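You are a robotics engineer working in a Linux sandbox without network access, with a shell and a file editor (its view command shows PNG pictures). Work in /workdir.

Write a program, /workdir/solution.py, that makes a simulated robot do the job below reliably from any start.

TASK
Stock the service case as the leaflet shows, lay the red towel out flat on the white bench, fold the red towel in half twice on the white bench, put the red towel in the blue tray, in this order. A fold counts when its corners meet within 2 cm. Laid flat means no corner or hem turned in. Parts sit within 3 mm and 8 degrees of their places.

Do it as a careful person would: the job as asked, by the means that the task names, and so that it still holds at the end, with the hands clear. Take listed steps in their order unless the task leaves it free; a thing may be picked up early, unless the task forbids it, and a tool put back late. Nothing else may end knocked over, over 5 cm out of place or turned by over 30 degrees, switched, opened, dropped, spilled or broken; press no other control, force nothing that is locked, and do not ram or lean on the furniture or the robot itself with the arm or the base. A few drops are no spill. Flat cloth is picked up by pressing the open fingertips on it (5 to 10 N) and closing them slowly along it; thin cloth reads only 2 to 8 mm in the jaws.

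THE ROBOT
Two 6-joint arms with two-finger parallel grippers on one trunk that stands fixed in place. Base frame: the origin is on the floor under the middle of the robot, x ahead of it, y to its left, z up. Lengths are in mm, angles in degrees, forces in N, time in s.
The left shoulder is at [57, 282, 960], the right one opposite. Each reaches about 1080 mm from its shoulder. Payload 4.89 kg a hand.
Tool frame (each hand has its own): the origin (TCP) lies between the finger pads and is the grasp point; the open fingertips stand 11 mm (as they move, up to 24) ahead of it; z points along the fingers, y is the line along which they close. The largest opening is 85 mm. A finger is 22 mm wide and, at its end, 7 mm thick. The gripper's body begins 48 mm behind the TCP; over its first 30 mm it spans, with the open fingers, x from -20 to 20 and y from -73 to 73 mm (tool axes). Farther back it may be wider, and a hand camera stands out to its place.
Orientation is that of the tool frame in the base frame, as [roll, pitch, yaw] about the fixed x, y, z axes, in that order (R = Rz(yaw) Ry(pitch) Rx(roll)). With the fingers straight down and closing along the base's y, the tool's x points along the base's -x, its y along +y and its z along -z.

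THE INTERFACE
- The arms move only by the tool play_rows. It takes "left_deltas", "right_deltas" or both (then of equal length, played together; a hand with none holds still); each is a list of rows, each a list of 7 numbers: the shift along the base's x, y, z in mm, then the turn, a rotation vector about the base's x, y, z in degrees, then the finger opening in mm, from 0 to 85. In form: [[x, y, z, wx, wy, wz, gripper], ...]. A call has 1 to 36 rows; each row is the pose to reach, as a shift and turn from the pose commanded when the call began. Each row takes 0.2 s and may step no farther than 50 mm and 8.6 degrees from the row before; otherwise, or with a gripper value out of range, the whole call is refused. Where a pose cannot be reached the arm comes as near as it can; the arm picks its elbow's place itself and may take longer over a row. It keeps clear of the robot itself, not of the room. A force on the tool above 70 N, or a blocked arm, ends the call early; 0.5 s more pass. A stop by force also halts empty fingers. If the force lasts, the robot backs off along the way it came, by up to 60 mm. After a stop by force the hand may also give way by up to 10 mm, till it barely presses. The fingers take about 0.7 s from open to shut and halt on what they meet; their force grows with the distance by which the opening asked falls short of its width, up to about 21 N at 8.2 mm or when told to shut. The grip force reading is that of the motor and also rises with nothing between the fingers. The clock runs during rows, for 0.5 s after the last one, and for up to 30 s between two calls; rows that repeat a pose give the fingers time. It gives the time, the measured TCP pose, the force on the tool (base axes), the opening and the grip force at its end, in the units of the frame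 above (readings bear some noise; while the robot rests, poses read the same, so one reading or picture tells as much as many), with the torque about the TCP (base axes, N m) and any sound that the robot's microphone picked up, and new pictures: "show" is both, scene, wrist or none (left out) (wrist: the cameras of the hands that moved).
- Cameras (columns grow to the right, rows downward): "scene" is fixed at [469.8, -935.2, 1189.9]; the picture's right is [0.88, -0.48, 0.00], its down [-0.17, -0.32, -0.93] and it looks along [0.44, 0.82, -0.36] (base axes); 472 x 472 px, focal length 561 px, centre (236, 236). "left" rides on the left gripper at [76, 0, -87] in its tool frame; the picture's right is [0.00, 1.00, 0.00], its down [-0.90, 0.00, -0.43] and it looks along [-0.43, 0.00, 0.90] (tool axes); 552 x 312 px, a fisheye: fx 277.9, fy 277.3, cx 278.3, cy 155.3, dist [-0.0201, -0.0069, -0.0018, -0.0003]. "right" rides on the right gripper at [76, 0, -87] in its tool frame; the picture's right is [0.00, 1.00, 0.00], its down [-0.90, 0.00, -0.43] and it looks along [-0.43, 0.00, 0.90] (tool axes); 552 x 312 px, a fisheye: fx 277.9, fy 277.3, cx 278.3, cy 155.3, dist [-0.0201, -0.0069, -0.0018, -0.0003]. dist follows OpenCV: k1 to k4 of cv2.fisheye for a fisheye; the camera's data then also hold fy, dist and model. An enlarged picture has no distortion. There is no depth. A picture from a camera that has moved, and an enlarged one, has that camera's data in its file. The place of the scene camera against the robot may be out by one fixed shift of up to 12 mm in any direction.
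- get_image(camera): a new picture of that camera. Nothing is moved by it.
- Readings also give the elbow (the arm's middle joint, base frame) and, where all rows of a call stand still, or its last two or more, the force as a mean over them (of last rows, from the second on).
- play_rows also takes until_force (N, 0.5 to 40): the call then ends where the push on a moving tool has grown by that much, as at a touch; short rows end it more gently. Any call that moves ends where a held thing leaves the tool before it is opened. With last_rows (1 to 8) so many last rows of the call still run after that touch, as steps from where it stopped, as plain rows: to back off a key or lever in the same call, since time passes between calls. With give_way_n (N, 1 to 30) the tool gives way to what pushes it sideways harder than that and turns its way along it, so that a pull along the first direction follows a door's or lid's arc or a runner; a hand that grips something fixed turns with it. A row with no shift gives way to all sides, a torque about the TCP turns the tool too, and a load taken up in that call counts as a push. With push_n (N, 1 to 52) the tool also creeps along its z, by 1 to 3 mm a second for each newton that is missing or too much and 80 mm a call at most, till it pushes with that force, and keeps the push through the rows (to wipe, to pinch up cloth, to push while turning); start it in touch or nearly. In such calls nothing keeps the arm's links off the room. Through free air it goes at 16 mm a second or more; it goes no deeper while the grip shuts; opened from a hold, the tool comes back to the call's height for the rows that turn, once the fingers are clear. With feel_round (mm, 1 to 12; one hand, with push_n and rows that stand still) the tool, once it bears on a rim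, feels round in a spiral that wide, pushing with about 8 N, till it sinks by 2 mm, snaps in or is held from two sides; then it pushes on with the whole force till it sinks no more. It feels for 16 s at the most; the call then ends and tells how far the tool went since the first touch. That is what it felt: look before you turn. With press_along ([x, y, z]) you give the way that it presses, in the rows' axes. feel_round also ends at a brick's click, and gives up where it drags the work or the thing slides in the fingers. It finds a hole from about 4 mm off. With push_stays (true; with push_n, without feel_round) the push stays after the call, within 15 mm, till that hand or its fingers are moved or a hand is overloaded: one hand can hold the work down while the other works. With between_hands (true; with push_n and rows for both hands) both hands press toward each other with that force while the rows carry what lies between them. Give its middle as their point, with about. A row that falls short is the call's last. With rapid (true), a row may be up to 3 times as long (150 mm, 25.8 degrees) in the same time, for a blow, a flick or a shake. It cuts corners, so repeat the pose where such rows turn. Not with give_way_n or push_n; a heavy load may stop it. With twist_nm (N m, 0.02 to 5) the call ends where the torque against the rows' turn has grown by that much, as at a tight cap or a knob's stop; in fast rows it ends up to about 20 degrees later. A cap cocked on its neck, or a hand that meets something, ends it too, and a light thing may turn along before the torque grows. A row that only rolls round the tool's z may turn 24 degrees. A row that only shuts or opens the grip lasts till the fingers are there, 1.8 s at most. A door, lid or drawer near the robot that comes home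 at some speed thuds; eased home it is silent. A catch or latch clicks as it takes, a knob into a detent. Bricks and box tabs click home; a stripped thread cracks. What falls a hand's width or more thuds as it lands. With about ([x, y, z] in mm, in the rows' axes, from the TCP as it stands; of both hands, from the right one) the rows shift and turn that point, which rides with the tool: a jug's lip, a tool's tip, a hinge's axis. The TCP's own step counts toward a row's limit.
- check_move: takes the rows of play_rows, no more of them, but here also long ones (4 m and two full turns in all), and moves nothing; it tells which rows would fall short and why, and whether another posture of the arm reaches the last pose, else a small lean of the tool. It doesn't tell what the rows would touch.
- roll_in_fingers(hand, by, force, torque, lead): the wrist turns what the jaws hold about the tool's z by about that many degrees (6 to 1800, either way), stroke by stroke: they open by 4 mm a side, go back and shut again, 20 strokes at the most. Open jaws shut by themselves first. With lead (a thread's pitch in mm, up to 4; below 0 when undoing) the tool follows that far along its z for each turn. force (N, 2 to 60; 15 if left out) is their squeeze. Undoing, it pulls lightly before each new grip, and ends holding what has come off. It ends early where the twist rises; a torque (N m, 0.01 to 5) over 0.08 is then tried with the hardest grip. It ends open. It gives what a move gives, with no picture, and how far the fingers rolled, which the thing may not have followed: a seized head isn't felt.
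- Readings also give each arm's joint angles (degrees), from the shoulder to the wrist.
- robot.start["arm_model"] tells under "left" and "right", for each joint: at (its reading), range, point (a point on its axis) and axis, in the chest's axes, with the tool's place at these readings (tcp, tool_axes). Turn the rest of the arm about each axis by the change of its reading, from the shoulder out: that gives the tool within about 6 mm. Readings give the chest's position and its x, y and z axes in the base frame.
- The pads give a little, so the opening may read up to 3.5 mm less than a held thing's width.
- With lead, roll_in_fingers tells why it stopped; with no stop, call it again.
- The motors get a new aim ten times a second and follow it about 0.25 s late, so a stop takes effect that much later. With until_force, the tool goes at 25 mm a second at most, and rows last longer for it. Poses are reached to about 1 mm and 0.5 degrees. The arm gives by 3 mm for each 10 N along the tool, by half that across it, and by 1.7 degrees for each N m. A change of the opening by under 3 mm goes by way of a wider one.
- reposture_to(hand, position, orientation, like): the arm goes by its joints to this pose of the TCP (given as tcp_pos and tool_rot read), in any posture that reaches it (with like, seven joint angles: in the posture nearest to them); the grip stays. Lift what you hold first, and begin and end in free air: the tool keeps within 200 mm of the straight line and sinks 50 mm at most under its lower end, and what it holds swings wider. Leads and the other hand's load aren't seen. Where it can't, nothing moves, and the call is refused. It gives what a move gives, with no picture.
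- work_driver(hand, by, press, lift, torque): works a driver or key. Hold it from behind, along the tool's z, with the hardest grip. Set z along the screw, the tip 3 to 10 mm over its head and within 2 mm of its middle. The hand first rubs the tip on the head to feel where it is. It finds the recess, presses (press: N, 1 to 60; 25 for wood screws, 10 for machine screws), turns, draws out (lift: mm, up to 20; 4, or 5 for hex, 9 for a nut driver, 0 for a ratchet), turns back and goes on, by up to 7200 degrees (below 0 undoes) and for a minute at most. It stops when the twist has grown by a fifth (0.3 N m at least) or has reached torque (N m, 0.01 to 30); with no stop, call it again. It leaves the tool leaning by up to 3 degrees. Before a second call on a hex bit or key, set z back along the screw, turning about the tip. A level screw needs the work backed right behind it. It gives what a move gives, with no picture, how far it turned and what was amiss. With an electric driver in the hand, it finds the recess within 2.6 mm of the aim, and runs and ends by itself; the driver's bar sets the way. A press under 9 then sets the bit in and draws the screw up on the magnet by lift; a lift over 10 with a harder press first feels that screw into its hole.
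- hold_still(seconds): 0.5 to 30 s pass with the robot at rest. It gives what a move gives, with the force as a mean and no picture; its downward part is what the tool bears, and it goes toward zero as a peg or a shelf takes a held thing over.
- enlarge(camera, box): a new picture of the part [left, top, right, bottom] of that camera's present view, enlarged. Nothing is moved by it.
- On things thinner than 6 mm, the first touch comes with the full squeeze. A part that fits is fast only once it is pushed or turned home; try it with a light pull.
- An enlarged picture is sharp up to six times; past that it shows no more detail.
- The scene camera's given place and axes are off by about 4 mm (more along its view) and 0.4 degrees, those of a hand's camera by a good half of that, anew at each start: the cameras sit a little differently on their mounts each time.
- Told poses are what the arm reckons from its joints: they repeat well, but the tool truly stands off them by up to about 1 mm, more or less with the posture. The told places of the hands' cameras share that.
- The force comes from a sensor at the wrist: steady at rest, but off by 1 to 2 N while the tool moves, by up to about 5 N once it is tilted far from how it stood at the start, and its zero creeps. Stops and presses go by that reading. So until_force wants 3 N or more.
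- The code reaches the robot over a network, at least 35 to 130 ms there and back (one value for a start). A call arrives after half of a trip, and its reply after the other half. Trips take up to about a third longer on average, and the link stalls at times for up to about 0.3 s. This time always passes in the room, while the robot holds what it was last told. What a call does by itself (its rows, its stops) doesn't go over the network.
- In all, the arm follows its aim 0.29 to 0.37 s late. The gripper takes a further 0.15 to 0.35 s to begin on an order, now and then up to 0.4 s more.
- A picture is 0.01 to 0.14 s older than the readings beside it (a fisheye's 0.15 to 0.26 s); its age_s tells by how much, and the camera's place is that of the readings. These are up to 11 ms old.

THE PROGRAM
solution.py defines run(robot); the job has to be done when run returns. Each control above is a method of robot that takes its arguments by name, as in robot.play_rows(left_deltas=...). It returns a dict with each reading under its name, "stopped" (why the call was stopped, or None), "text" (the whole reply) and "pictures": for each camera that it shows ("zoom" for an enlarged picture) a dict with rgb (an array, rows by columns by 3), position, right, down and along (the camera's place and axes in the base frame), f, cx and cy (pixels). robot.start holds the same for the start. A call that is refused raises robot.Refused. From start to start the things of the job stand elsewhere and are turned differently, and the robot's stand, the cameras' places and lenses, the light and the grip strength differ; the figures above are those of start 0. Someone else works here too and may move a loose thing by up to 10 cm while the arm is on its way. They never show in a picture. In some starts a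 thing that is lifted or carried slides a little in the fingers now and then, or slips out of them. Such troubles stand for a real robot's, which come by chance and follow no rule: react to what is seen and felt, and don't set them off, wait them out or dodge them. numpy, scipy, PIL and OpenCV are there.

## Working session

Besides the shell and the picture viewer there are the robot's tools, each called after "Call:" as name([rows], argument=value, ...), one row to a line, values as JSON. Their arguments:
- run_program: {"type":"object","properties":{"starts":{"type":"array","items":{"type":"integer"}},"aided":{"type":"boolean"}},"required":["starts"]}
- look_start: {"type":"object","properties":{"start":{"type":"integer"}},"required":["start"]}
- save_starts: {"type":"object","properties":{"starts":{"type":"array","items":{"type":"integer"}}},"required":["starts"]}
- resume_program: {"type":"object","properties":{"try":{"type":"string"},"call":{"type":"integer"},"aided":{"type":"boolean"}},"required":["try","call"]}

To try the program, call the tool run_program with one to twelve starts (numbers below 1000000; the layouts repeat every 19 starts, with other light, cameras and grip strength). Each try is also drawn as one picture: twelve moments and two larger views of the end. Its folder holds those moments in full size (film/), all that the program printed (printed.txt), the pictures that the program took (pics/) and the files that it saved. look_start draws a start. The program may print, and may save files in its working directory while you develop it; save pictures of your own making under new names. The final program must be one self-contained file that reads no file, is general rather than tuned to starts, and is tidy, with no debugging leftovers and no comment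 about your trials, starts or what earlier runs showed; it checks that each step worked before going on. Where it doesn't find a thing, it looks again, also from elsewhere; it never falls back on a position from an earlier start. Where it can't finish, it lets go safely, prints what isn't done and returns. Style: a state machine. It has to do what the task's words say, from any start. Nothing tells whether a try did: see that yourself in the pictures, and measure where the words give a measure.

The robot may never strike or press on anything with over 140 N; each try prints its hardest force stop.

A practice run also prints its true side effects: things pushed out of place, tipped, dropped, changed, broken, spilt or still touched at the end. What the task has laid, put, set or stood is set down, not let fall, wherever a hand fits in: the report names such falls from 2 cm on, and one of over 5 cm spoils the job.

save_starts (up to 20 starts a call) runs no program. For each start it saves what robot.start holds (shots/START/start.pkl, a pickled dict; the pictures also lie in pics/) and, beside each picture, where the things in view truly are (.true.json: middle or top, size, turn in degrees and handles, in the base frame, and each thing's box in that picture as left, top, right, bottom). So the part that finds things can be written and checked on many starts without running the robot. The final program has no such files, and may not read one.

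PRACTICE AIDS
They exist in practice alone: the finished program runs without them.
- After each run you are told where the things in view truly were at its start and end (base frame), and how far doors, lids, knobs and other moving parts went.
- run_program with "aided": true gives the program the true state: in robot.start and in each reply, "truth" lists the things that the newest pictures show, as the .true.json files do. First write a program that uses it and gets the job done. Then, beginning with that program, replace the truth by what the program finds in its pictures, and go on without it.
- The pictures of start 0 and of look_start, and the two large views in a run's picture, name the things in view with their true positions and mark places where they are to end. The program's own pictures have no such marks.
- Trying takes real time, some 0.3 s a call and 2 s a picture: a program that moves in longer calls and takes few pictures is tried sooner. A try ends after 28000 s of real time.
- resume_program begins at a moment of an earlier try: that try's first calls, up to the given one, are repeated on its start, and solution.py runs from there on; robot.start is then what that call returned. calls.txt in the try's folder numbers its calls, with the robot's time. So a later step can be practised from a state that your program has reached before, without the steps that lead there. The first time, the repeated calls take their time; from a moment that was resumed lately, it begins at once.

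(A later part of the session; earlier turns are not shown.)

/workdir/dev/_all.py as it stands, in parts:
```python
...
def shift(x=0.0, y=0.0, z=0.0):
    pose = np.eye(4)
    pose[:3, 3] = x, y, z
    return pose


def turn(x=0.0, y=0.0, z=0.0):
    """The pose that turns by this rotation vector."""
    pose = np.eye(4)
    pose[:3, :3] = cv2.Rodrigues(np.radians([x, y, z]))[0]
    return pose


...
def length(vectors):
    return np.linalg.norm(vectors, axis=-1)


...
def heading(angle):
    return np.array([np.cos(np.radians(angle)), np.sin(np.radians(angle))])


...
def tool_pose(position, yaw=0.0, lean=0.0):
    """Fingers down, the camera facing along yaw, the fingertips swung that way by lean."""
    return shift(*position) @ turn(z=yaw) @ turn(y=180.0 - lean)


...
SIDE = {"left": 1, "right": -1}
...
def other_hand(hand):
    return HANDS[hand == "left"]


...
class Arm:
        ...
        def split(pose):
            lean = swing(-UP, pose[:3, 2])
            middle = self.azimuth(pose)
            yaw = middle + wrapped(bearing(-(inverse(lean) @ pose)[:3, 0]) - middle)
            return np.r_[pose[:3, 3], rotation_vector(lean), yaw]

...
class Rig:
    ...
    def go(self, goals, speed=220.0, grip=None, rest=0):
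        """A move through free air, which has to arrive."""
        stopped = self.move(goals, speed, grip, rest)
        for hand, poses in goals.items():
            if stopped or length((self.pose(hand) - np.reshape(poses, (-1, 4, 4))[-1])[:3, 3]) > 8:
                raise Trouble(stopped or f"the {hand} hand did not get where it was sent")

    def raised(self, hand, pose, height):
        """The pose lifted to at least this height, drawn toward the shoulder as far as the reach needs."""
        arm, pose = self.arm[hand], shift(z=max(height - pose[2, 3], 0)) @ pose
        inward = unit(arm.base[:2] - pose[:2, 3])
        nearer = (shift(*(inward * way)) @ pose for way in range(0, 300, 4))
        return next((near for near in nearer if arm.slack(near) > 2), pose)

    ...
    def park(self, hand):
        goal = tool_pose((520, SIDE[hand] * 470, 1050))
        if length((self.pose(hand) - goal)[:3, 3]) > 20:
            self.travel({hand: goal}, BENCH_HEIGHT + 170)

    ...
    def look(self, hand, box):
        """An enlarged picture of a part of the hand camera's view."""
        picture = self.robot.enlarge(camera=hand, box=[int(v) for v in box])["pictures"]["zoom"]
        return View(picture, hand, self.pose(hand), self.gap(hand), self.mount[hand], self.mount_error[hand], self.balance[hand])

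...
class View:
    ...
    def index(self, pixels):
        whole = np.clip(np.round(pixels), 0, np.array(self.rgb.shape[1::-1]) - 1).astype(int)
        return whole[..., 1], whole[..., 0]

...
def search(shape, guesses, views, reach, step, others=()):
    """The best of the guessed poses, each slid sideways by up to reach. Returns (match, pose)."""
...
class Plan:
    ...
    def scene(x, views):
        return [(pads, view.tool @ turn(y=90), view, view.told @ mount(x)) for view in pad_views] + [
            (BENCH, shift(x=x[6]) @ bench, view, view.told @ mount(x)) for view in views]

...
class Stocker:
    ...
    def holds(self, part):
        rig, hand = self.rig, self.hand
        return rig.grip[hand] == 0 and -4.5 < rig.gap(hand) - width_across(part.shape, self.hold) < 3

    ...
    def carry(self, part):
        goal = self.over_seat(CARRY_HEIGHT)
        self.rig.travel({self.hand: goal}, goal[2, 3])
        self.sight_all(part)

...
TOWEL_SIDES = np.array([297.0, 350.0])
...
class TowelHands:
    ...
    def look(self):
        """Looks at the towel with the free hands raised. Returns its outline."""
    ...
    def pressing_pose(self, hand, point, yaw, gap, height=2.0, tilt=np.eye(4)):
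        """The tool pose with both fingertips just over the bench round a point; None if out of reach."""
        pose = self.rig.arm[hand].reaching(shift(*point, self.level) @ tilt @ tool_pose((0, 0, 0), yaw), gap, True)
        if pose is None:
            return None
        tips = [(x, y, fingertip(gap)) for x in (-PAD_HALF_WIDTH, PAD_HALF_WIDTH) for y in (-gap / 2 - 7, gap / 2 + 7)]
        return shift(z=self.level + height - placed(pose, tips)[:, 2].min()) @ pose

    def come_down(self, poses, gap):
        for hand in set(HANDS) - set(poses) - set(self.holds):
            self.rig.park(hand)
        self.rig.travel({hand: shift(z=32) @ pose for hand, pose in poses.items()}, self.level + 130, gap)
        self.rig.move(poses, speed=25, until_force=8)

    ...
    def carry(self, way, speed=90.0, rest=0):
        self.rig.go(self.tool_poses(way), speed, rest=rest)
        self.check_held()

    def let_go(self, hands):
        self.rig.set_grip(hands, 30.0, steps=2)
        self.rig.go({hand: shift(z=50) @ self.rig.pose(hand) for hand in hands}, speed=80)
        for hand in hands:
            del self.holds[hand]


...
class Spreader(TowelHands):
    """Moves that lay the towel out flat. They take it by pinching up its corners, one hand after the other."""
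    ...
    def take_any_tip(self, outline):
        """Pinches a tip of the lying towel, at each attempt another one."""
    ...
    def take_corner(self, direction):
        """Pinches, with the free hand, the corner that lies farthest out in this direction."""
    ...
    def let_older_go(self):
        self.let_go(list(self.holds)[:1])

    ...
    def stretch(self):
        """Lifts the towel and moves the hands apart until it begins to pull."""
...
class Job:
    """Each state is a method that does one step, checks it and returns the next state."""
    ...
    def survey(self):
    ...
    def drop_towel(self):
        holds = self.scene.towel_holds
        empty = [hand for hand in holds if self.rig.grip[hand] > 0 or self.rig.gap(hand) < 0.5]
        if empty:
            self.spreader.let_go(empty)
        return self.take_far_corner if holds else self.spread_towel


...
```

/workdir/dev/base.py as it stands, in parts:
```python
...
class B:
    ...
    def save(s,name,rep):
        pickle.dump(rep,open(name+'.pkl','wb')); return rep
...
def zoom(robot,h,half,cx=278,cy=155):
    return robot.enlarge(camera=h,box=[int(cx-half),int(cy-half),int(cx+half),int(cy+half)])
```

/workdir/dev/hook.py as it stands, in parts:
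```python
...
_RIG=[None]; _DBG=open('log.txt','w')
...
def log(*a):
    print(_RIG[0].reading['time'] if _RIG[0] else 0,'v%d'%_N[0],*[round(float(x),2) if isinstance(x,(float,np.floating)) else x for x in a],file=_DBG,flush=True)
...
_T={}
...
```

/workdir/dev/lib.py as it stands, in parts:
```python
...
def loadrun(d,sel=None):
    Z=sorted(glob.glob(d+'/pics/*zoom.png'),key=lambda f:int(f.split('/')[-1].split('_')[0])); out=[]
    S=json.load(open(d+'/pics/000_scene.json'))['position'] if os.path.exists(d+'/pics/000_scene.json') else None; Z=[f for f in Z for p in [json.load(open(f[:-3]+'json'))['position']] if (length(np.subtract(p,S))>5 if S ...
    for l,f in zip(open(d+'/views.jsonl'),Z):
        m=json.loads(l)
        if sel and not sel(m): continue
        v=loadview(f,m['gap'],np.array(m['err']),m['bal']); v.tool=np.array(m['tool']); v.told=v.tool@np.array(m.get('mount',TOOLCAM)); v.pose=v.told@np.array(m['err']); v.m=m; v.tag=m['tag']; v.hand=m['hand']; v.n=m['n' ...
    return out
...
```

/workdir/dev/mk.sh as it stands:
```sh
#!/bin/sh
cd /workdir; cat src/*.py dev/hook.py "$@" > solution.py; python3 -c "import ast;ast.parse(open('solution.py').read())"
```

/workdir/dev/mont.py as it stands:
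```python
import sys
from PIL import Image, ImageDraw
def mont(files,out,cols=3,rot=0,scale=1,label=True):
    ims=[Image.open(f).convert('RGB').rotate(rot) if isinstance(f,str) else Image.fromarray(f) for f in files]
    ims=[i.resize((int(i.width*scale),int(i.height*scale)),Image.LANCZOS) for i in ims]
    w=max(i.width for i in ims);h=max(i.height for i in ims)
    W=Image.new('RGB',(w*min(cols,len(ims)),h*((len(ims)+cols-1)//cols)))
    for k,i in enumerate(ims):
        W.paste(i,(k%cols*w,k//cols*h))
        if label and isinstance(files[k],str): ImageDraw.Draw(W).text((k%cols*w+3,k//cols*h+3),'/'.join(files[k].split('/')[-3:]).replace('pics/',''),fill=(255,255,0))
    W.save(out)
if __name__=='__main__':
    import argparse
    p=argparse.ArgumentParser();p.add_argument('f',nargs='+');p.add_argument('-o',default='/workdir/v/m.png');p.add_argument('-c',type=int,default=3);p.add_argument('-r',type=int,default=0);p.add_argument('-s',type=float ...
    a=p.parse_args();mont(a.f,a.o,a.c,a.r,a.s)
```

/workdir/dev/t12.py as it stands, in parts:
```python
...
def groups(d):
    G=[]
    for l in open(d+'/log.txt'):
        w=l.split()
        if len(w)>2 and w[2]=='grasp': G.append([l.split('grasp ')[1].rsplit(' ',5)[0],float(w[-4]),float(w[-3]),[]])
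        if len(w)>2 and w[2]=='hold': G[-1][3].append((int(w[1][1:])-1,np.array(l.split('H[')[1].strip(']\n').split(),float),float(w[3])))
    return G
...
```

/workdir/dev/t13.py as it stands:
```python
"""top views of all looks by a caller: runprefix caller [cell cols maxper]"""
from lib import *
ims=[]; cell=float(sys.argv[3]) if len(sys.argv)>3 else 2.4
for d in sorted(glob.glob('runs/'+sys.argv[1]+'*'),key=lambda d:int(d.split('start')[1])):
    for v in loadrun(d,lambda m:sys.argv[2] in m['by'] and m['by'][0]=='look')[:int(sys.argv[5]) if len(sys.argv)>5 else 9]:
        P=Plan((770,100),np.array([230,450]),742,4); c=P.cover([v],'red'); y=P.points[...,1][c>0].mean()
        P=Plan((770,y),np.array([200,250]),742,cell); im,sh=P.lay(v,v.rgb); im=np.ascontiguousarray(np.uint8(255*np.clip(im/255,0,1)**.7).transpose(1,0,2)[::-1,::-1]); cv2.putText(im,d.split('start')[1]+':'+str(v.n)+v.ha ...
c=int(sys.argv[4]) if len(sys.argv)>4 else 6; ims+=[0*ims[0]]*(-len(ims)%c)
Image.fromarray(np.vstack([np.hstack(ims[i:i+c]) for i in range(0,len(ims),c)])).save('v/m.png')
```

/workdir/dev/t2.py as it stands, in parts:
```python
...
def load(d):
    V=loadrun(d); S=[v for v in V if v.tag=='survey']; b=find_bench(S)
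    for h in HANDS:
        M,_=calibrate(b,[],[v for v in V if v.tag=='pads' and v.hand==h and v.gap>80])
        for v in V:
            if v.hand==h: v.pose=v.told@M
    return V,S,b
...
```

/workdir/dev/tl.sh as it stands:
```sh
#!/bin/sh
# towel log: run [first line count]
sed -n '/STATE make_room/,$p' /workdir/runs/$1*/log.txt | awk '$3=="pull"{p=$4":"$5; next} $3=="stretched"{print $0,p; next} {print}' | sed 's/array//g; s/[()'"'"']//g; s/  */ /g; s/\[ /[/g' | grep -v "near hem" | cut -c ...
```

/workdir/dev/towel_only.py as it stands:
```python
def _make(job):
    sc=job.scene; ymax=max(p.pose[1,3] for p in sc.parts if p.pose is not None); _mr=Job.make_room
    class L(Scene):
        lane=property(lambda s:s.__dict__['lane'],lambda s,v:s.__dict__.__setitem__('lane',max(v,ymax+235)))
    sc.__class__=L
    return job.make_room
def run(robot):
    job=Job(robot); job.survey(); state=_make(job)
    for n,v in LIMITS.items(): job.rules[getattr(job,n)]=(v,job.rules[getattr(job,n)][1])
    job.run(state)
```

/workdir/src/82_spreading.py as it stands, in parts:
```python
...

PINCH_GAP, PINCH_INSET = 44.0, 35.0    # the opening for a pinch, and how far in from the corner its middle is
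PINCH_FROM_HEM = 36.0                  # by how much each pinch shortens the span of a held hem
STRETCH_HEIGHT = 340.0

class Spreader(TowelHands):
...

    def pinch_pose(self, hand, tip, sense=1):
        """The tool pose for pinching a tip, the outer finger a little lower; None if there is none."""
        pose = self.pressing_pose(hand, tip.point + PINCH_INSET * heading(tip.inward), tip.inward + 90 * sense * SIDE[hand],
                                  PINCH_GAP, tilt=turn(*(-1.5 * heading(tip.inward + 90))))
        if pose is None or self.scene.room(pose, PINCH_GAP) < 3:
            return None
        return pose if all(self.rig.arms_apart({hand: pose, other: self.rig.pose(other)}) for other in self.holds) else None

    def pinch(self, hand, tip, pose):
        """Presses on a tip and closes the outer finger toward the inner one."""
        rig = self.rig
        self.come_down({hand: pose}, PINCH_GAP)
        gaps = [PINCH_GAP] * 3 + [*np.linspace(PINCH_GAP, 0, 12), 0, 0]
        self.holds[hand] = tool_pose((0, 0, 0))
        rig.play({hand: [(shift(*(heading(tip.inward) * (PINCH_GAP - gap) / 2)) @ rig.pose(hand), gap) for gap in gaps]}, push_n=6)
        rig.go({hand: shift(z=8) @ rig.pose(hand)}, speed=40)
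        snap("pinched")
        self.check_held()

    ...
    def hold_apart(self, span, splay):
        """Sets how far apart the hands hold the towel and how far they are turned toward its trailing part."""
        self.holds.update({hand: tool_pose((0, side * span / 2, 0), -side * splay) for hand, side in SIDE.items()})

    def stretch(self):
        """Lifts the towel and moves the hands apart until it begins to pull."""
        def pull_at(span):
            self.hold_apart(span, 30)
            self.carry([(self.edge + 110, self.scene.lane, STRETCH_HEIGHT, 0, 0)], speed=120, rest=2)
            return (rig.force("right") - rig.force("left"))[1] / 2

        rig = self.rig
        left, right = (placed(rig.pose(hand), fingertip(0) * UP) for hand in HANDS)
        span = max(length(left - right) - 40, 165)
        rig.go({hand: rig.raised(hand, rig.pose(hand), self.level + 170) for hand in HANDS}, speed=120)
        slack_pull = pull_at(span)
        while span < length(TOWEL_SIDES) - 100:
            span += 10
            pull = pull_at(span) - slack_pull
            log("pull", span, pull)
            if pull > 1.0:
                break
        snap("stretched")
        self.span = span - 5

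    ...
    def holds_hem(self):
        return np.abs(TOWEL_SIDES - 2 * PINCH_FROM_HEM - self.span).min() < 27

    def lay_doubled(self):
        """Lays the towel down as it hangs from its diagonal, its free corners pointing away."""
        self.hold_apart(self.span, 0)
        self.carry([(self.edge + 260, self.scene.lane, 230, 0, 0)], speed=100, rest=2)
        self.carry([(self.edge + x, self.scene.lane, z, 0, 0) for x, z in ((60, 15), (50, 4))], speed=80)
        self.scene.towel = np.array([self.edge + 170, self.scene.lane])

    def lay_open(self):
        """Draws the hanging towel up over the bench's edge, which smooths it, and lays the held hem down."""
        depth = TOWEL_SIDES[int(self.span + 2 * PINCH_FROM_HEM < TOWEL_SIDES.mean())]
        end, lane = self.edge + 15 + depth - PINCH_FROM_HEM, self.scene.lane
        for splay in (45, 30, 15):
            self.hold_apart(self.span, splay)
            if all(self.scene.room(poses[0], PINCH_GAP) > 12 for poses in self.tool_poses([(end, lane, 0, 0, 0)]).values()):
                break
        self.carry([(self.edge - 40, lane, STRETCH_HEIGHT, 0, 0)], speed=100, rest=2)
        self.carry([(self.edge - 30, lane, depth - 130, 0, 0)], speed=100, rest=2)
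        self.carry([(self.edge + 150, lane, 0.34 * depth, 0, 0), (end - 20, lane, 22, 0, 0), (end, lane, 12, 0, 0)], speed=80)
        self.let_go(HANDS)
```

```bash
cd /workdir && python3 - <<'E'
import glob,json,re,numpy as np
# which true corner did each later pinch aim at, and what came of it
from collections import defaultdict
R=defaultdict(list)
for f in sorted(glob.glob('runs/035*/log.txt')):
    tip=None; prev=None
    for l in open(f):
        w=l.split()
        if w[2]=='free':
            m=re.search(r'\[\s*(-?\d+),\s*(-?\d+)\]\), (-?\d+), ([\d.]+)',l); tip=m and (np.array(m.groups()[:2],float),float(m.group(4)))
        if w[2]=='pinched' and tip:
            C=np.array(json.loads(re.search(r"'(\[\[.*\]\])'",l).group(1))); g=json.loads(l[l.rindex('['):]); d=np.linalg.norm(C[:,:2]-tip[0],axis=1)
            if tip[1]>.5: R[int(d.argmin())].append('%.1f/%d'%(min(g),d.min()))
            tip=None
for k in sorted(R): print('corner',k,'gap/moved',*R[k])
E
python3 - <<'E'
def sub(f,a,b,n=1):
    s=open(f).read(); assert s.count(a)>=1,(f,a); open(f,'w').write(s.replace(a,b))
f='/workdir/src/82_spreading.py'
s=open(f).read()
i=s.index('PINCH_GAP, PINCH_INSET'); j=s.index('STRETCH_HEIGHT =')
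s=s[:i]+'''PINCH_GAP = 46.0
PINCH_ALONG, PINCH_ASIDE = 32.0, 14.0    # from a corner to the middle of its pinch: along one hem, and in from it
'''+s[j:]
i=s.index('    def pinch_pose'); j=s.index('        if pose is None or self.scene.room')
s=s[:i]+'''    def pinch_pose(self, hand, tip, sense=1):
        """The tool pose for pinching a corner along one of its hems, the outer finger a little lower; else None."""
        along, aside = tip.inward + 45 * SIDE[hand], tip.inward - 45 * SIDE[hand]
        pose = self.pressing_pose(hand, tip.point + PINCH_ALONG * heading(along) + PINCH_ASIDE * heading(aside),
                                  along + 90 * sense * SIDE[hand], PINCH_GAP, tilt=turn(*(-1.0 * heading(along + 90))))
'''+s[j:]
open(f,'w').write(s)
sub(f,'''        rig = self.rig
        self.come_down({hand: pose}, PINCH_GAP)''','''        rig, along = self.rig, heading(tip.inward + 45 * SIDE[hand])
        self.come_down({hand: pose}, PINCH_GAP)''')
sub(f,"shift(*(heading(tip.inward) * (PINCH_GAP - gap) / 2))","shift(*(along * (PINCH_GAP - gap) / 2))")
sub(f,'how far they are turned toward its trailing part."""','how far they are turned outward."""')
sub(f,"-side * splay) for hand","side * splay) for hand")
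sub(f,"self.hold_apart(span, 30)","self.hold_apart(span, 15)")
sub(f,"self.hold_apart(self.span, 0)","self.hold_apart(self.span, 40)")
sub(f,"span = max(length(left - right) - 40, 165)","span = max(length(left - right) - 40, 150)")
sub(f,"while span < length(TOWEL_SIDES) - 100:","while span < length(TOWEL_SIDES) - 90:")
sub(f,"return np.abs(TOWEL_SIDES - 2 * PINCH_FROM_HEM - self.span).min() < 27","return TOWEL_SIDES.min() - 130 < self.span < TOWEL_SIDES.max() - 50")
sub(f,'''        depth = TOWEL_SIDES[int(self.span + 2 * PINCH_FROM_HEM < TOWEL_SIDES.mean())]
        end, lane = self.edge + 15 + depth - PINCH_FROM_HEM, self.scene.lane
        for splay in (45, 30, 15):''','''        depth = TOWEL_SIDES[int(self.span + 95 < TOWEL_SIDES.mean())]
        end, lane = self.edge + TOWEL_SIDES.max() - 15, self.scene.lane
        for splay in (0, -20, -40):''')
E
sed -i 's/^    job.run(state)/    try: job.run(state)\n    except Trouble as t: print(t)/' dev/towel_only.py
echo "LIMITS=dict(fold_once=0,take_far_corner=4,spread_towel=3)" > /tmp/lim.py; dev/mk.sh dev/towel_only.py /tmp/lim.py
```

```text
corner 0 gap/moved 0.0/12 0.0/29 1.6/35 3.3/67 0.0/15 0.0/22 0.0/12 2.3/44
corner 1 gap/moved 2.6/43 1.9/38 3.2/37 2.8/40 2.6/58 2.6/45
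corner 2 gap/moved 0.0/34 0.6/22 0.0/19 0.0/10 0.0/13 0.0/17 0.0/13 0.0/12 2.3/50
corner 3 gap/moved 2.3/42 2.9/40 2.0/74 2.4/39 1.9/41 2.3/39
```

Call:
run_program(starts=[2,3,7,11,14], aided=true)

```text
start 2: the program ran to its end; ended at 332 s after 184 calls; force stops 0; side effects: shop towel is still touched; picture: runs/036_start2/film.png
truly, at the start (base frame, mm): service case middle [938.0, -344.0, 756.0], turned -61.0 degrees; belt carton middle [722.0, -295.0, 775.0], turned -151.0 degrees; rod oil bottle middle [694.0, -157.0, 778.0], turned 46.0 degrees; swab tube middle [752.0, -240.0, 781.0], turned -96.0 degrees; spare feed motor middle [642.0, -364.0, 769.0], turned 174.0 degrees; grease pot middle [786.0, -523.0, 758.0], turned 148.0 degrees; fuse carton middle [645.0, -311.0, 760.0], turned -91.0 degrees; flanged idler middle [692.0, -407.0, 749.0], turned 58.0 degrees; idler spring middle [771.0, -437.0, 761.0], turned -177.0 degrees; small tape roll middle [674.0, -537.0, 749.0], turned 51.0 degrees; red towel middle [735.0, 224.0, 761.0], its own corners [[712.0, 249.0, 742.0], [665.0, 132.0, 741.0], [698.0, 138.0, 771.0], [831.0, 353.0, 743.0]], 27% lying open; white bench top [945.0, -50.0, 740.0], turned -90.0 degrees; blue tray top [995.0, 208.0, 744.0], turned -73.0 degrees; spring stand middle [655.0, -475.0, 749.0], turned 0.0 degrees
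truly, at the end (base frame, mm): service case middle [938.0, -344.0, 756.0], turned -61.0 degrees; belt carton middle [722.0, -295.0, 775.0], turned -151.0 degrees; rod oil bottle middle [694.0, -157.0, 778.0], turned 48.0 degrees; swab tube middle [752.0, -240.0, 781.0], turned -96.0 degrees; spare feed motor middle [642.0, -364.0, 769.0], turned 174.0 degrees; grease pot middle [786.0, -523.0, 758.0], turned 148.0 degrees; fuse carton middle [645.0, -311.0, 760.0], turned -91.0 degrees; flanged idler middle [692.0, -407.0, 749.0], turned 58.0 degrees; idler spring middle [771.0, -437.0, 761.0], turned -177.0 degrees; small tape roll middle [674.0, -537.0, 749.0], turned 51.0 degrees; red towel middle [685.0, -35.0, 907.0], its own corners [[669.0, -78.0, 799.0], [702.0, -19.0, 1068.0], [702.0, -51.0, 860.0], [693.0, -29.0, 742.0]], 17% lying open; white bench top [945.0, -50.0, 740.0], turned -90.0 degrees; blue tray top [1101.0, 207.0, 744.0], turned -90.0 degrees
SHORT 331.8 ['stopped in row 5 (left hand): the held thing left the tool; the commanded pose is now the measured one'] stopped in row 5 (left hand): the held thing left the tool; the commanded pose is now the measured one
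stopped in row 5 (left hand): the held thing left the tool; the commanded pose is now the measured one

start 3: the program ran to its end; ended at 490 s after 265 calls; force stops 0; side effects: none; picture: runs/036_start3/film.png
truly, at the start (base frame, mm): service case middle [913.0, -366.0, 756.0], turned -88.0 degrees; belt carton middle [662.0, -255.0, 775.0], turned -160.0 degrees; rod oil bottle middle [759.0, -505.0, 778.0], turned -152.0 degrees; swab tube middle [774.0, -167.0, 781.0], turned -131.0 degrees; spare feed motor middle [687.0, -145.0, 769.0], turned 1.0 degrees; grease pot middle [765.0, -386.0, 758.0], turned -159.0 degrees; fuse carton middle [858.0, -544.0, 760.0], turned -18.0 degrees; flanged idler middle [640.0, -134.0, 749.0], turned 87.0 degrees; idler spring middle [771.0, -453.0, 761.0], turned -4.0 degrees; small tape roll middle [689.0, -341.0, 749.0], turned -131.0 degrees; red towel middle [745.0, 343.0, 759.0], its own corners [[707.0, 375.0, 741.0], [697.0, 231.0, 741.0], [747.0, 250.0, 771.0], [821.0, 461.0, 741.0]], 30% lying open; white bench top [945.0, -50.0, 740.0], turned -90.0 degrees; blue tray top [1066.0, 171.0, 744.0], turned -103.0 degrees; spring stand middle [655.0, -475.0, 749.0], turned 0.0 degrees
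truly, at the end (base frame, mm): service case middle [913.0, -366.0, 756.0], turned -88.0 degrees; belt carton middle [662.0, -255.0, 775.0], turned -160.0 degrees; rod oil bottle middle [759.0, -505.0, 778.0], turned -152.0 degrees; swab tube middle [774.0, -167.0, 781.0], turned -131.0 degrees; spare feed motor middle [687.0, -145.0, 769.0], turned 1.0 degrees; grease pot middle [765.0, -386.0, 758.0], turned -159.0 degrees; fuse carton middle [858.0, -544.0, 760.0], turned -18.0 degrees; flanged idler middle [640.0, -134.0, 749.0], turned 87.0 degrees; idler spring middle [771.0, -453.0, 761.0], turned -4.0 degrees; small tape roll middle [689.0, -341.0, 749.0], turned -131.0 degrees; red towel middle [807.0, 89.0, 747.0], its own corners [[953.0, -34.0, 741.0], [602.0, 15.0, 741.0], [703.0, 93.0, 760.0], [945.0, 225.0, 741.0]], 56% lying open; white bench top [945.0, -50.0, 740.0], turned -90.0 degrees; blue tray top [1098.0, 169.0, 744.0], turned -90.0 degrees; spring stand middle [655.0, -475.0, 749.0], turned 0.0 degrees
spread_towel: the towel is not in the fingers
NOT DONE

start 7: the program ran to its end; ended at 341 s after 189 calls; force stops 0; side effects: shop towel is still touched; picture: runs/036_start7/film.png
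truly, at the start (base frame, mm): service case middle [930.0, -302.0, 756.0], turned -99.0 degrees; belt carton middle [731.0, -192.0, 775.0], turned 175.0 degrees; rod oil bottle middle [655.0, -300.0, 778.0], turned 163.0 degrees; swab tube middle [795.0, -215.0, 781.0], turned -74.0 degrees; spare feed motor middle [741.0, -379.0, 769.0], turned -127.0 degrees; grease pot middle [745.0, -135.0, 758.0], turned 97.0 degrees; fuse carton middle [746.0, -451.0, 760.0], turned -68.0 degrees; flanged idler middle [770.0, -509.0, 749.0], turned 178.0 degrees; idler spring middle [674.0, -376.0, 761.0], turned 69.0 degrees; small tape roll middle [888.0, -495.0, 749.0], turned -76.0 degrees; red towel middle [752.0, 257.0, 760.0], its own corners [[727.0, 271.0, 741.0], [724.0, 138.0, 741.0], [754.0, 185.0, 769.0], [822.0, 366.0, 741.0]], 25% lying open; white bench top [945.0, -50.0, 740.0], turned -90.0 degrees; blue tray top [1008.0, 332.0, 744.0], turned -112.0 degrees; spring stand middle [655.0, -475.0, 749.0], turned 0.0 degrees
truly, at the end (base frame, mm): service case middle [930.0, -302.0, 756.0], turned -99.0 degrees; belt carton middle [731.0, -192.0, 775.0], turned 175.0 degrees; rod oil bottle middle [655.0, -300.0, 778.0], turned 163.0 degrees; swab tube middle [795.0, -215.0, 781.0], turned -74.0 degrees; spare feed motor middle [741.0, -379.0, 769.0], turned -127.0 degrees; grease pot middle [745.0, -135.0, 758.0], turned 97.0 degrees; fuse carton middle [746.0, -451.0, 760.0], turned -68.0 degrees; flanged idler middle [770.0, -509.0, 749.0], turned 178.0 degrees; idler spring middle [674.0, -376.0, 761.0], turned 69.0 degrees; small tape roll middle [888.0, -495.0, 749.0], turned -76.0 degrees; red towel middle [576.0, 434.0, 870.0], its own corners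 [[585.0, 482.0, 758.0], [596.0, 391.0, 1025.0], [610.0, 441.0, 831.0], [505.0, 496.0, 680.0]], 14% lying open; white bench top [945.0, -50.0, 740.0], turned -90.0 degrees; blue tray top [1100.0, 330.0, 744.0], turned -90.0 degrees
SHORT 340.5 ['stopped in row 7 (right hand): the held thing left the tool; the commanded pose is now the measured one'] stopped in row 7 (right hand): the held thing left the tool; the commanded pose is now the measured one
stopped in row 7 (right hand): the held thing left the tool; the commanded pose is now the measured one

start 11: the program ran to its end; ended at 271 s after 144 calls; force stops 0; side effects: none; picture: runs/036_start11/film.png
truly, at the start (base frame, mm): service case middle [928.0, -350.0, 756.0], turned -67.0 degrees; belt carton middle [689.0, -427.0, 775.0], turned -10.0 degrees; rod oil bottle middle [862.0, -645.0, 778.0], turned -120.0 degrees; swab tube middle [783.0, -355.0, 781.0], turned -78.0 degrees; spare feed motor middle [690.0, -362.0, 769.0], turned 6.0 degrees; grease pot middle [675.0, -258.0, 758.0], turned -176.0 degrees; fuse carton middle [963.0, -558.0, 760.0], turned 84.0 degrees; flanged idler middle [829.0, -556.0, 749.0], turned -10.0 degrees; idler spring middle [727.0, -179.0, 761.0], turned -46.0 degrees; small tape roll middle [753.0, -543.0, 749.0], turned 121.0 degrees; red towel middle [722.0, 265.0, 760.0], its own corners [[701.0, 274.0, 741.0], [651.0, 168.0, 742.0], [713.0, 186.0, 763.0], [831.0, 377.0, 741.0]], 28% lying open; white bench top [945.0, -100.0, 740.0], turned -90.0 degrees; blue tray top [973.0, 114.0, 744.0], turned -101.0 degrees; spring stand middle [655.0, -525.0, 749.0], turned 0.0 degrees
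truly, at the end (base frame, mm): service case middle [928.0, -350.0, 756.0], turned -67.0 degrees; belt carton middle [689.0, -427.0, 775.0], turned -10.0 degrees; rod oil bottle middle [862.0, -645.0, 778.0], turned -120.0 degrees; swab tube middle [783.0, -355.0, 781.0], turned -78.0 degrees; spare feed motor middle [690.0, -362.0, 769.0], turned 6.0 degrees; grease pot middle [675.0, -258.0, 758.0], turned -176.0 degrees; fuse carton middle [963.0, -558.0, 760.0], turned 84.0 degrees; flanged idler middle [829.0, -556.0, 749.0], turned -10.0 degrees; idler spring middle [727.0, -179.0, 761.0], turned -46.0 degrees; small tape roll middle [753.0, -543.0, 749.0], turned 121.0 degrees; red towel middle [788.0, 55.0, 741.0], its own corners [[611.0, -94.0, 741.0], [965.0, -92.0, 743.0], [964.0, 202.0, 742.0], [608.0, 201.0, 744.0]], 100% lying open; white bench top [945.0, -100.0, 740.0], turned -90.0 degrees; blue tray top [1102.0, 144.0, 744.0], turned -90.0 degrees; spring stand middle [655.0, -525.0, 749.0], turned 0.0 degrees
NOT DONE

start 14: the program ran to its end; ended at 315 s after 167 calls; force stops 0; side effects: none; picture: runs/036_start14/film.png
truly, at the start (base frame, mm): service case middle [929.0, -284.0, 756.0], turned -91.0 degrees; belt carton middle [803.0, -151.0, 775.0], turned -15.0 degrees; rod oil bottle middle [789.0, -206.0, 778.0], turned 101.0 degrees; swab tube middle [737.0, -308.0, 781.0], turned -105.0 degrees; spare feed motor middle [702.0, -564.0, 769.0], turned 155.0 degrees; grease pot middle [875.0, -438.0, 758.0], turned -4.0 degrees; fuse carton middle [676.0, -395.0, 760.0], turned 117.0 degrees; flanged idler middle [676.0, -248.0, 749.0], turned -27.0 degrees; idler spring middle [782.0, -299.0,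 761.0], turned -39.0 degrees; small tape roll middle [934.0, -508.0, 749.0], turned 74.0 degrees; red towel middle [739.0, 311.0, 759.0], its own corners [[713.0, 345.0, 741.0], [654.0, 223.0, 742.0], [705.0, 237.0, 770.0], [871.0, 393.0, 743.0]], 29% lying open; white bench top [945.0, -50.0, 740.0], turned -90.0 degrees; blue tray top [1068.0, 282.0, 744.0], turned -109.0 degrees; spring stand middle [655.0, -475.0, 749.0], turned 0.0 degrees
truly, at the end (base frame, mm): service case middle [929.0, -284.0, 756.0], turned -91.0 degrees; belt carton middle [803.0, -151.0, 775.0], turned -15.0 degrees; rod oil bottle middle [789.0, -206.0, 778.0], turned 101.0 degrees; swab tube middle [737.0, -308.0, 781.0], turned -105.0 degrees; spare feed motor middle [702.0, -564.0, 769.0], turned 155.0 degrees; grease pot middle [875.0, -438.0, 758.0], turned -4.0 degrees; fuse carton middle [676.0, -395.0, 760.0], turned 117.0 degrees; flanged idler middle [676.0, -248.0, 749.0], turned -27.0 degrees; idler spring middle [782.0, -299.0, 761.0], turned -39.0 degrees; small tape roll middle [934.0, -508.0, 749.0], turned 74.0 degrees; red towel middle [759.0, 82.0, 741.0], its own corners [[612.0, 261.0, 741.0], [609.0, -92.0, 741.0], [906.0, -96.0, 742.0], [909.0, 259.0, 741.0]], 99% lying open; white bench top [945.0, -50.0, 740.0], turned -90.0 degrees; blue tray top [1101.0, 282.0, 744.0], turned -90.0 degrees; spring stand middle [655.0, -475.0, 749.0], turned 0.0 degrees
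NOT DONE
```

```bash
cd /workdir; cat > dev/ps.sh <<'E'
#!/bin/sh
for d in /workdir/runs/$1*; do echo -n "${d##*start}: "; awk '/STATE take_far/{k="f"} /STATE take_next/{k="N"} /STATE spread/{k="a"} $3=="pinched"{printf "%s%s%s ",k,$(NF-1),$NF} $3=="pull"{p=$4} $3=="stretched"{printf "<%d> ",p-5} $3=="look"||$3=="flat"||$3=="folded"{printf "%s=%s ",$3,$5} $3=="TROUBLE"{printf "! "}' $d/log.txt | tr -d ')'; echo; done
E
chmod +x dev/ps.sh; dev/ps.sh 036
```

```text
11: look=0.28 a[2.6,9.0] f[2.6,4.5] <373> N[2.6,2.9] <195> look=0.94 flat=1.0 
14: look=0.29 a[2.5,8.7] f[2.5,2.8] <304> f[3.1,2.8] <364> N[3.1,2.8] <269> look=0.99 flat=0.99 
2: look=0.27 a[3.6,8.2] f[3.3,3.3] <225> f[3.6,3.3] <283> f[3.3,3.3] <285> f[3.3,2.3] <329> N[3.3,2.3] <165> 
3: look=0.3 a[0.0,7.0] ! look=0.3 a[2.6,7.0] f[2.6,3.2] <343> N[2.6,3.2] <262> look=0.53 a[2.9,9.0] f[2.9,3.2] <354> N[9.3,3.2] <355> f[2.6,2.6] <309> f[2.6,1.9] <323> N[2.6,2.6] <225> 
7: look=0.25 a[4.2,8.4] f[4.2,2.3] <308> f[2.7,2.3] <225> f[2.7,4.2] <373> N[2.7,4.2] <155> f[2.7,2.3] <306> 
```

```bash
cd /workdir && python3 dev/t13.py 036 take_corner 2.3 6 9; for s in 2 3 7; do echo == $s; dev/tl.sh 036_start$s 1 90 130 | grep -E "free|stretched|look" | cut -d' ' -f2- | sed 's/, /,/g'; done
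```

```text
== 2
v41 look [[712,249,742],[665,132,741],[698,138,771],[831,353,743]],0.27 [7.9,8.2]
v42 free [[679,148],71,0.12,[826,443],218,0.54,[785,447],-82,0.07]
v42 stretched [[746,112,926],[705,231,1001],[696,192,1087],[721,-44,1063]],0.23 [3.3,3.3] 230:1.45
v43 free [[690,140],-104,0.2,[643,129],-46,0.07,[739,92],184,0.83]
v43 stretched [[718,166,1084],[746,227,979],[719,224,1082],[723,-70,1064]],0.16 [3.6,3.3] 288.75:3.4
v44 free [[798,59],151,0.79,[744,41],84,0.11,[633,83],40,0.38]
v44 stretched [[720,-103,1026],[743,204,980],[720,226,1082],[650,-23,905]],0.24 [3.6,2.3] 290.79:1.0
v45 free [[704,203],-89,0.29,[750,172],218,0.46,[782,115],207,0.26]
v45 stretched [[722,-125,1025],[738,144,901],[725,256,1067],[695,-5,912]],0.19 [3.6,2.3] 334.11:1.05
v46 free [[833,163],207,0.3,[792,-8],163,0.7,[721,-77],136,0.06]
v46 stretched [[722,-28,795],[704,-16,1064],[728,174,1068],[711,181,779]],0.16 [4.0,2.3] 170:6.15
== 3
v41 look [[707,375,741],[697,231,741],[747,250,771],[821,461,741]],0.3 [8.0,7.0]
v43 look [[705,377,745],[686,249,741],[741,260,768],[820,462,741]],0.3 [8.0,7.0]
v44 free [[733,45],78,0.84,[783,73],146,0.2,[675,138],18,0.06]
v44 stretched [[682,130,864],[722,-87,1068],[722,74,914],[732,275,1026]],0.26 [2.6,3.2] 348.69:1.7
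v45 free [[844,131],177,0.84,[820,63],173,0.69,[684,279],-96,0.25]
v45 stretched [[719,242,1071],[722,-46,1068],[722,179,1034],[672,244,839]],0.21 [2.6,3.2] 267.47:2.4
v47 look [[947,264,741],[936,-65,756],[944,182,741],[657,244,750]],0.53 [9.0,9.0]
v48 free [[766,24],105,0.43,[611,145],15,0.49]
v48 stretched [[670,62,1027],[726,-91,1066],[643,18,898],[705,300,1088]],0.21 [2.9,3.2] 359.29:1.1
v49 free [[769,-9],135,0.82,[623,288],-56,0.03]
v49 stretched [[633,150,931],[725,-90,1064],[683,32,905],[732,302,1080]],0.21 [2.6,3.2] 360.9:1.5
v50 free [[652,56],93,0.14,[621,70],27,0.32,[722,105],151,0.13]
v50 stretched [[647,185,901],[708,-65,986],[737,-15,958],[731,280,1078]],0.24 [2.6,2.6] 314.62:1.65
v51 free [[713,185],-115,0.8,[605,85],-15,0.09,[605,37],21,0.17]
v51 stretched [[666,147,866],[702,-74,981],[747,-10,957],[722,277,1067]],0.3 [2.6,1.9] 328.66:1.7
v52 free [[835,153],196,0.55,[797,-8],160,0.58,[637,-91],76,0.16]
v52 stretched [[722,-17,1062],[690,27,781],[611,125,893],[723,224,1065]],0.14 [2.6,2.6] 230:3.3
== 7
v41 look [[727,271,741],[724,138,741],[754,185,769],[822,366,741]],0.25 [9.1,8.4]
v42 free [[582,123],61,0.1,[556,208],22,0.33,[811,233],158,0.68]
v42 stretched [[709,24,1077],[699,238,1074],[694,166,891],[715,-69,1052]],0.29 [4.2,2.3] 313.16:1.1
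v43 free [[613,38],-88,0.19,[567,16],-109,0.03,[543,-10],-9,0.11]
v43 stretched [[722,232,1075],[684,206,767],[695,136,839],[719,14,1078]],0.14 [2.7,2.3] 230:1.5
v44 free [[721,19],81,0.13,[632,146],28,0.0,[618,171],9,0.04]
v44 stretched [[724,300,1068],[693,47,907],[715,-100,1055],[656,151,935]],0.19 [2.7,4.2] 378.27:1.3
v45 free [[790,24],159,0.15,[751,151],211,0.06,[643,306],-77,0.11]
v45 stretched [[643,214,788],[698,196,1076],[715,8,1056],[661,-18,825]],0.13 [2.7,4.2] 160:1.25
v46 free [[660,90],76,0.18,[606,141],10,0.35,[788,201],155,0.76]
v46 stretched [[709,48,864],[699,272,1066],[733,99,932],[720,-58,1088]],0.22 [2.7,2.3] 311.7:1.5
```

View /workdir/v/m.png

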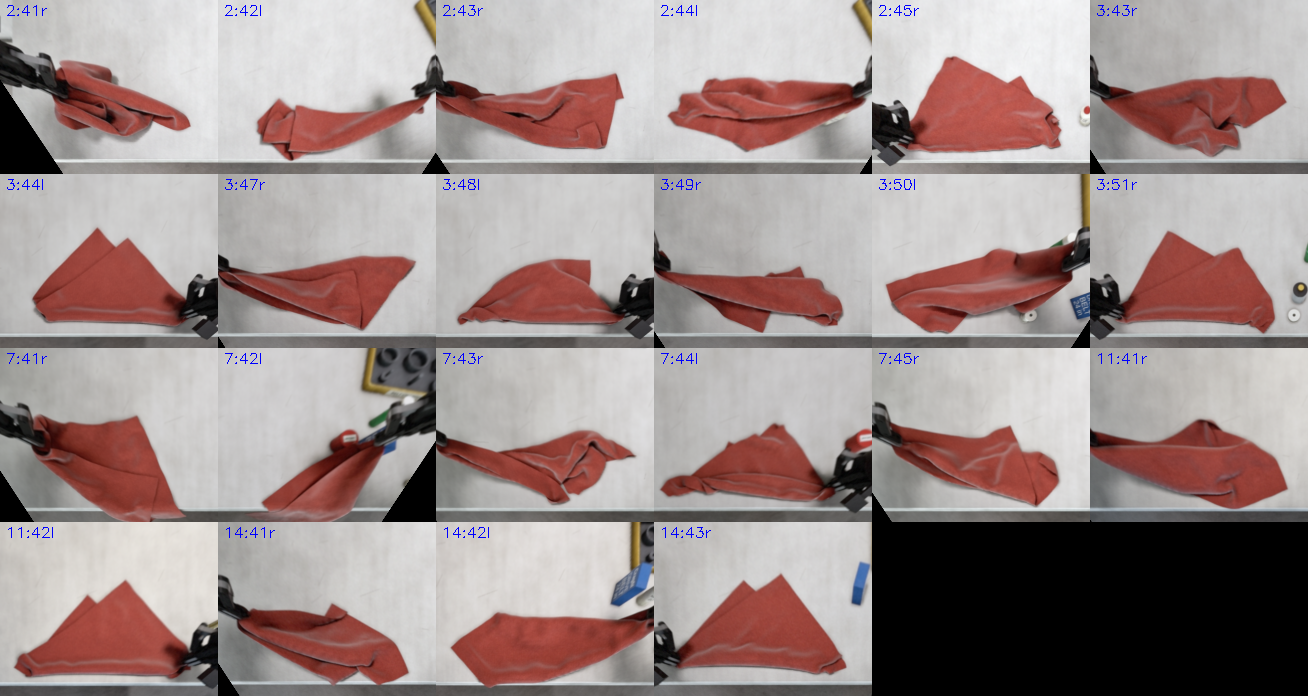

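```bash
cd /workdir && for s in 2 3 7 14; do grep " hang " runs/036_start$s/log.txt | cut -d' ' -f2,4 | tr -d "'(" | tr '\n' ' '; echo; done; cat > dev/snaps.py <<'E'
"""scene snaps by tag: runprefix tag scale cols max"""
from lib import *
ims=[]; sc=float(sys.argv[3]); c=int(sys.argv[4]); n=int(472*sc)
TAGS='look pinched hang stretched laid flat folded over down in end trouble caught'.split()
for d in sorted(glob.glob('runs/'+sys.argv[1]+'*'),key=lambda d:int(d.split('start')[1])):
    Z=sorted(glob.glob(d+'/pics/*zoom.png'),key=lambda f:int(f.split('/')[-1].split('_')[0])); P=[tuple(json.load(open(f[:-3]+'json'))['position']) for f in Z]
    S=min(P,key=lambda p:p[1]); Z=[f for f,p in zip(Z,P) if p==S]
    L=[l.split() for l in open(d+'/log.txt') if l.split()[2] in TAGS and (" ('[[" in l or ' [] [' in l)]
    for w,f in [(w,f) for w,f in zip(L,Z[len(Z)-len(L):]) if w[2] in sys.argv[2].split(',')][:int(sys.argv[5])]:
        im=np.array(Image.open(f).convert('RGB')); im=cv2.resize(np.uint8(255*(im/255)**.8),(n,n),interpolation=cv2.INTER_AREA); cv2.putText(im,d.split('start')[1]+':'+w[1]+w[2][:4],(3,14),0,.45,(255,255,0)); ims.append(im)
c=min(c,len(ims)); ims+=[0*ims[0]]*(-len(ims)%c)
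Image.fromarray(np.vstack([np.hstack(ims[i:i+c]) for i in range(0,len(ims),c)])).save('v/m.png')
E
python3 dev/snaps.py 036 hang .5 5 2
```

```text
v41 [[767,-68,1100],[715,-34,1102],[691,-78,1183],[734,-175,975]], v42 [[725,298,966],[674,236,794],[707,312,880],[725,291,1171]], v43 [[720,-100,826],[740,-101,1083],[713,-81,1184],[668,-132,886]], v44 [[738,265,1131],[793,308,897],[698,326,804],[675,262,985]], 
v43 [[642,-33,920],[679,-132,812],[766,-65,919],[722,-39,1125]], v47 [[723,-66,948],[714,-61,778],[643,-106,881],[715,-35,1187]], v49 [[668,-74,992],[657,-100,801],[691,-37,883],[732,-45,1182]], v50 [[690,300,862],[727,286,1085],[738,255,1066],[719,350,833]], 
v41 [[714,-80,958],[692,-73,1170],[739,-38,968],[653,-28,850]], v42 [[717,231,911],[607,344,773],[718,222,894],[726,290,1155]], v43 [[723,-52,1172],[627,-53,868],[686,-36,769],[745,-111,950]], v45 [[599,-70,888],[699,-40,1172],[771,-32,971],[734,-33,796]], 
v41 [[702,-37,928],[635,-117,843],[666,-143,1004],[724,-73,1163]], v42 [[734,261,882],[706,267,1171],[759,309,953],[712,339,776]], v48 [[923,260,1040],[921,-92,1038],[949,-90,750],[938,255,753]], 
```

View /workdir/v/m.png

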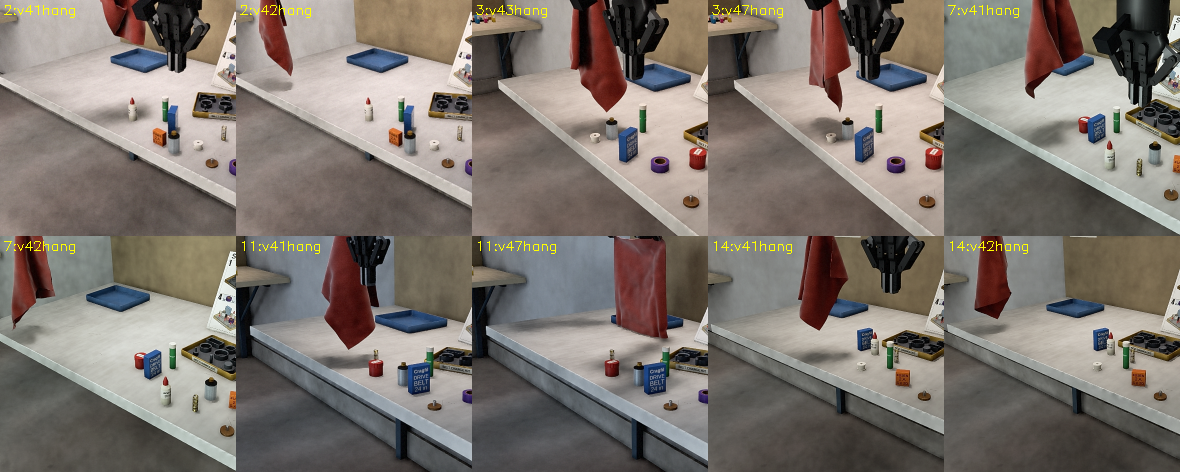

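```bash
cd /workdir && cat > /tmp/exp.py <<'E'
def corners():
    r=_RIG[0].robot.get_image(camera='scene'); return np.array(_T['red towel']['own_corners'])
def run(robot):
    job=Job(robot); job.survey(); _make(job); sc=job.scene; sc.lane=30; sp=Spreader(job.rig,sc); rig=job.rig
    for _ in range(3):
        try: sp.take_any_tip(sp.look()); break
        except Trouble: sp.let_go(list(sp.holds))
    for k,(yaw,run_) in enumerate(((0,300),(60,300),(-60,300),(30,200),(0,300),(60,300),(-60,300))):
        (hand,)=sp.holds; side=SIDE[hand]; x=725; y=min(sc.lane+80-side*190,290)
        sp.holds[hand]=tool_pose((0,0,0)); rig.park(other_hand(hand))
        rig.go({hand: rig.raised(hand, rig.pose(hand), sp.level + 300)}, speed=150)
        sp.carry([(x,y,440,0,yaw)],speed=130,rest=4)
        if k==0:
            for w in (0,.5,.5,3,.5,.5,5,.5,.5):
                if w: rig.robot.hold_still(seconds=w)
                C=corners(); log('swing',C[C[:,2].argmin()])
        C=corners(); i=C[:,2].argmin(); L=440-(C[i,2]-740)
        sp.carry([(x,y,L+5,0,yaw),(x,y+side*run_,L-85,0,yaw),(x,y+side*(run_+min(L-205,170)),L-85-min(L-205,170),0,yaw)],speed=100)
        sc.towel=np.array([x,y+side*270]); o=sp.look(); C=corners()
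        tips=sorted(o.tips(),key=lambda t:t.point[1]*side-40*t.quality); t=tips[0]
        log('RES',hand,yaw,run_,int(L),np.int_(t.point),int(t.inward),t.quality,'off',int(length(C[i,:2]-t.point)),C[i,2]-740)
        if k==3:
            try: sp.take_corner(-90*side); sp.stretch(); sp.let_older_go()
            except Trouble as e: log(e); job.spreader=sp; job.drop_towel()
E
dev/mk.sh dev/towel_only.py /tmp/exp.py
```

```text
(no output)
```

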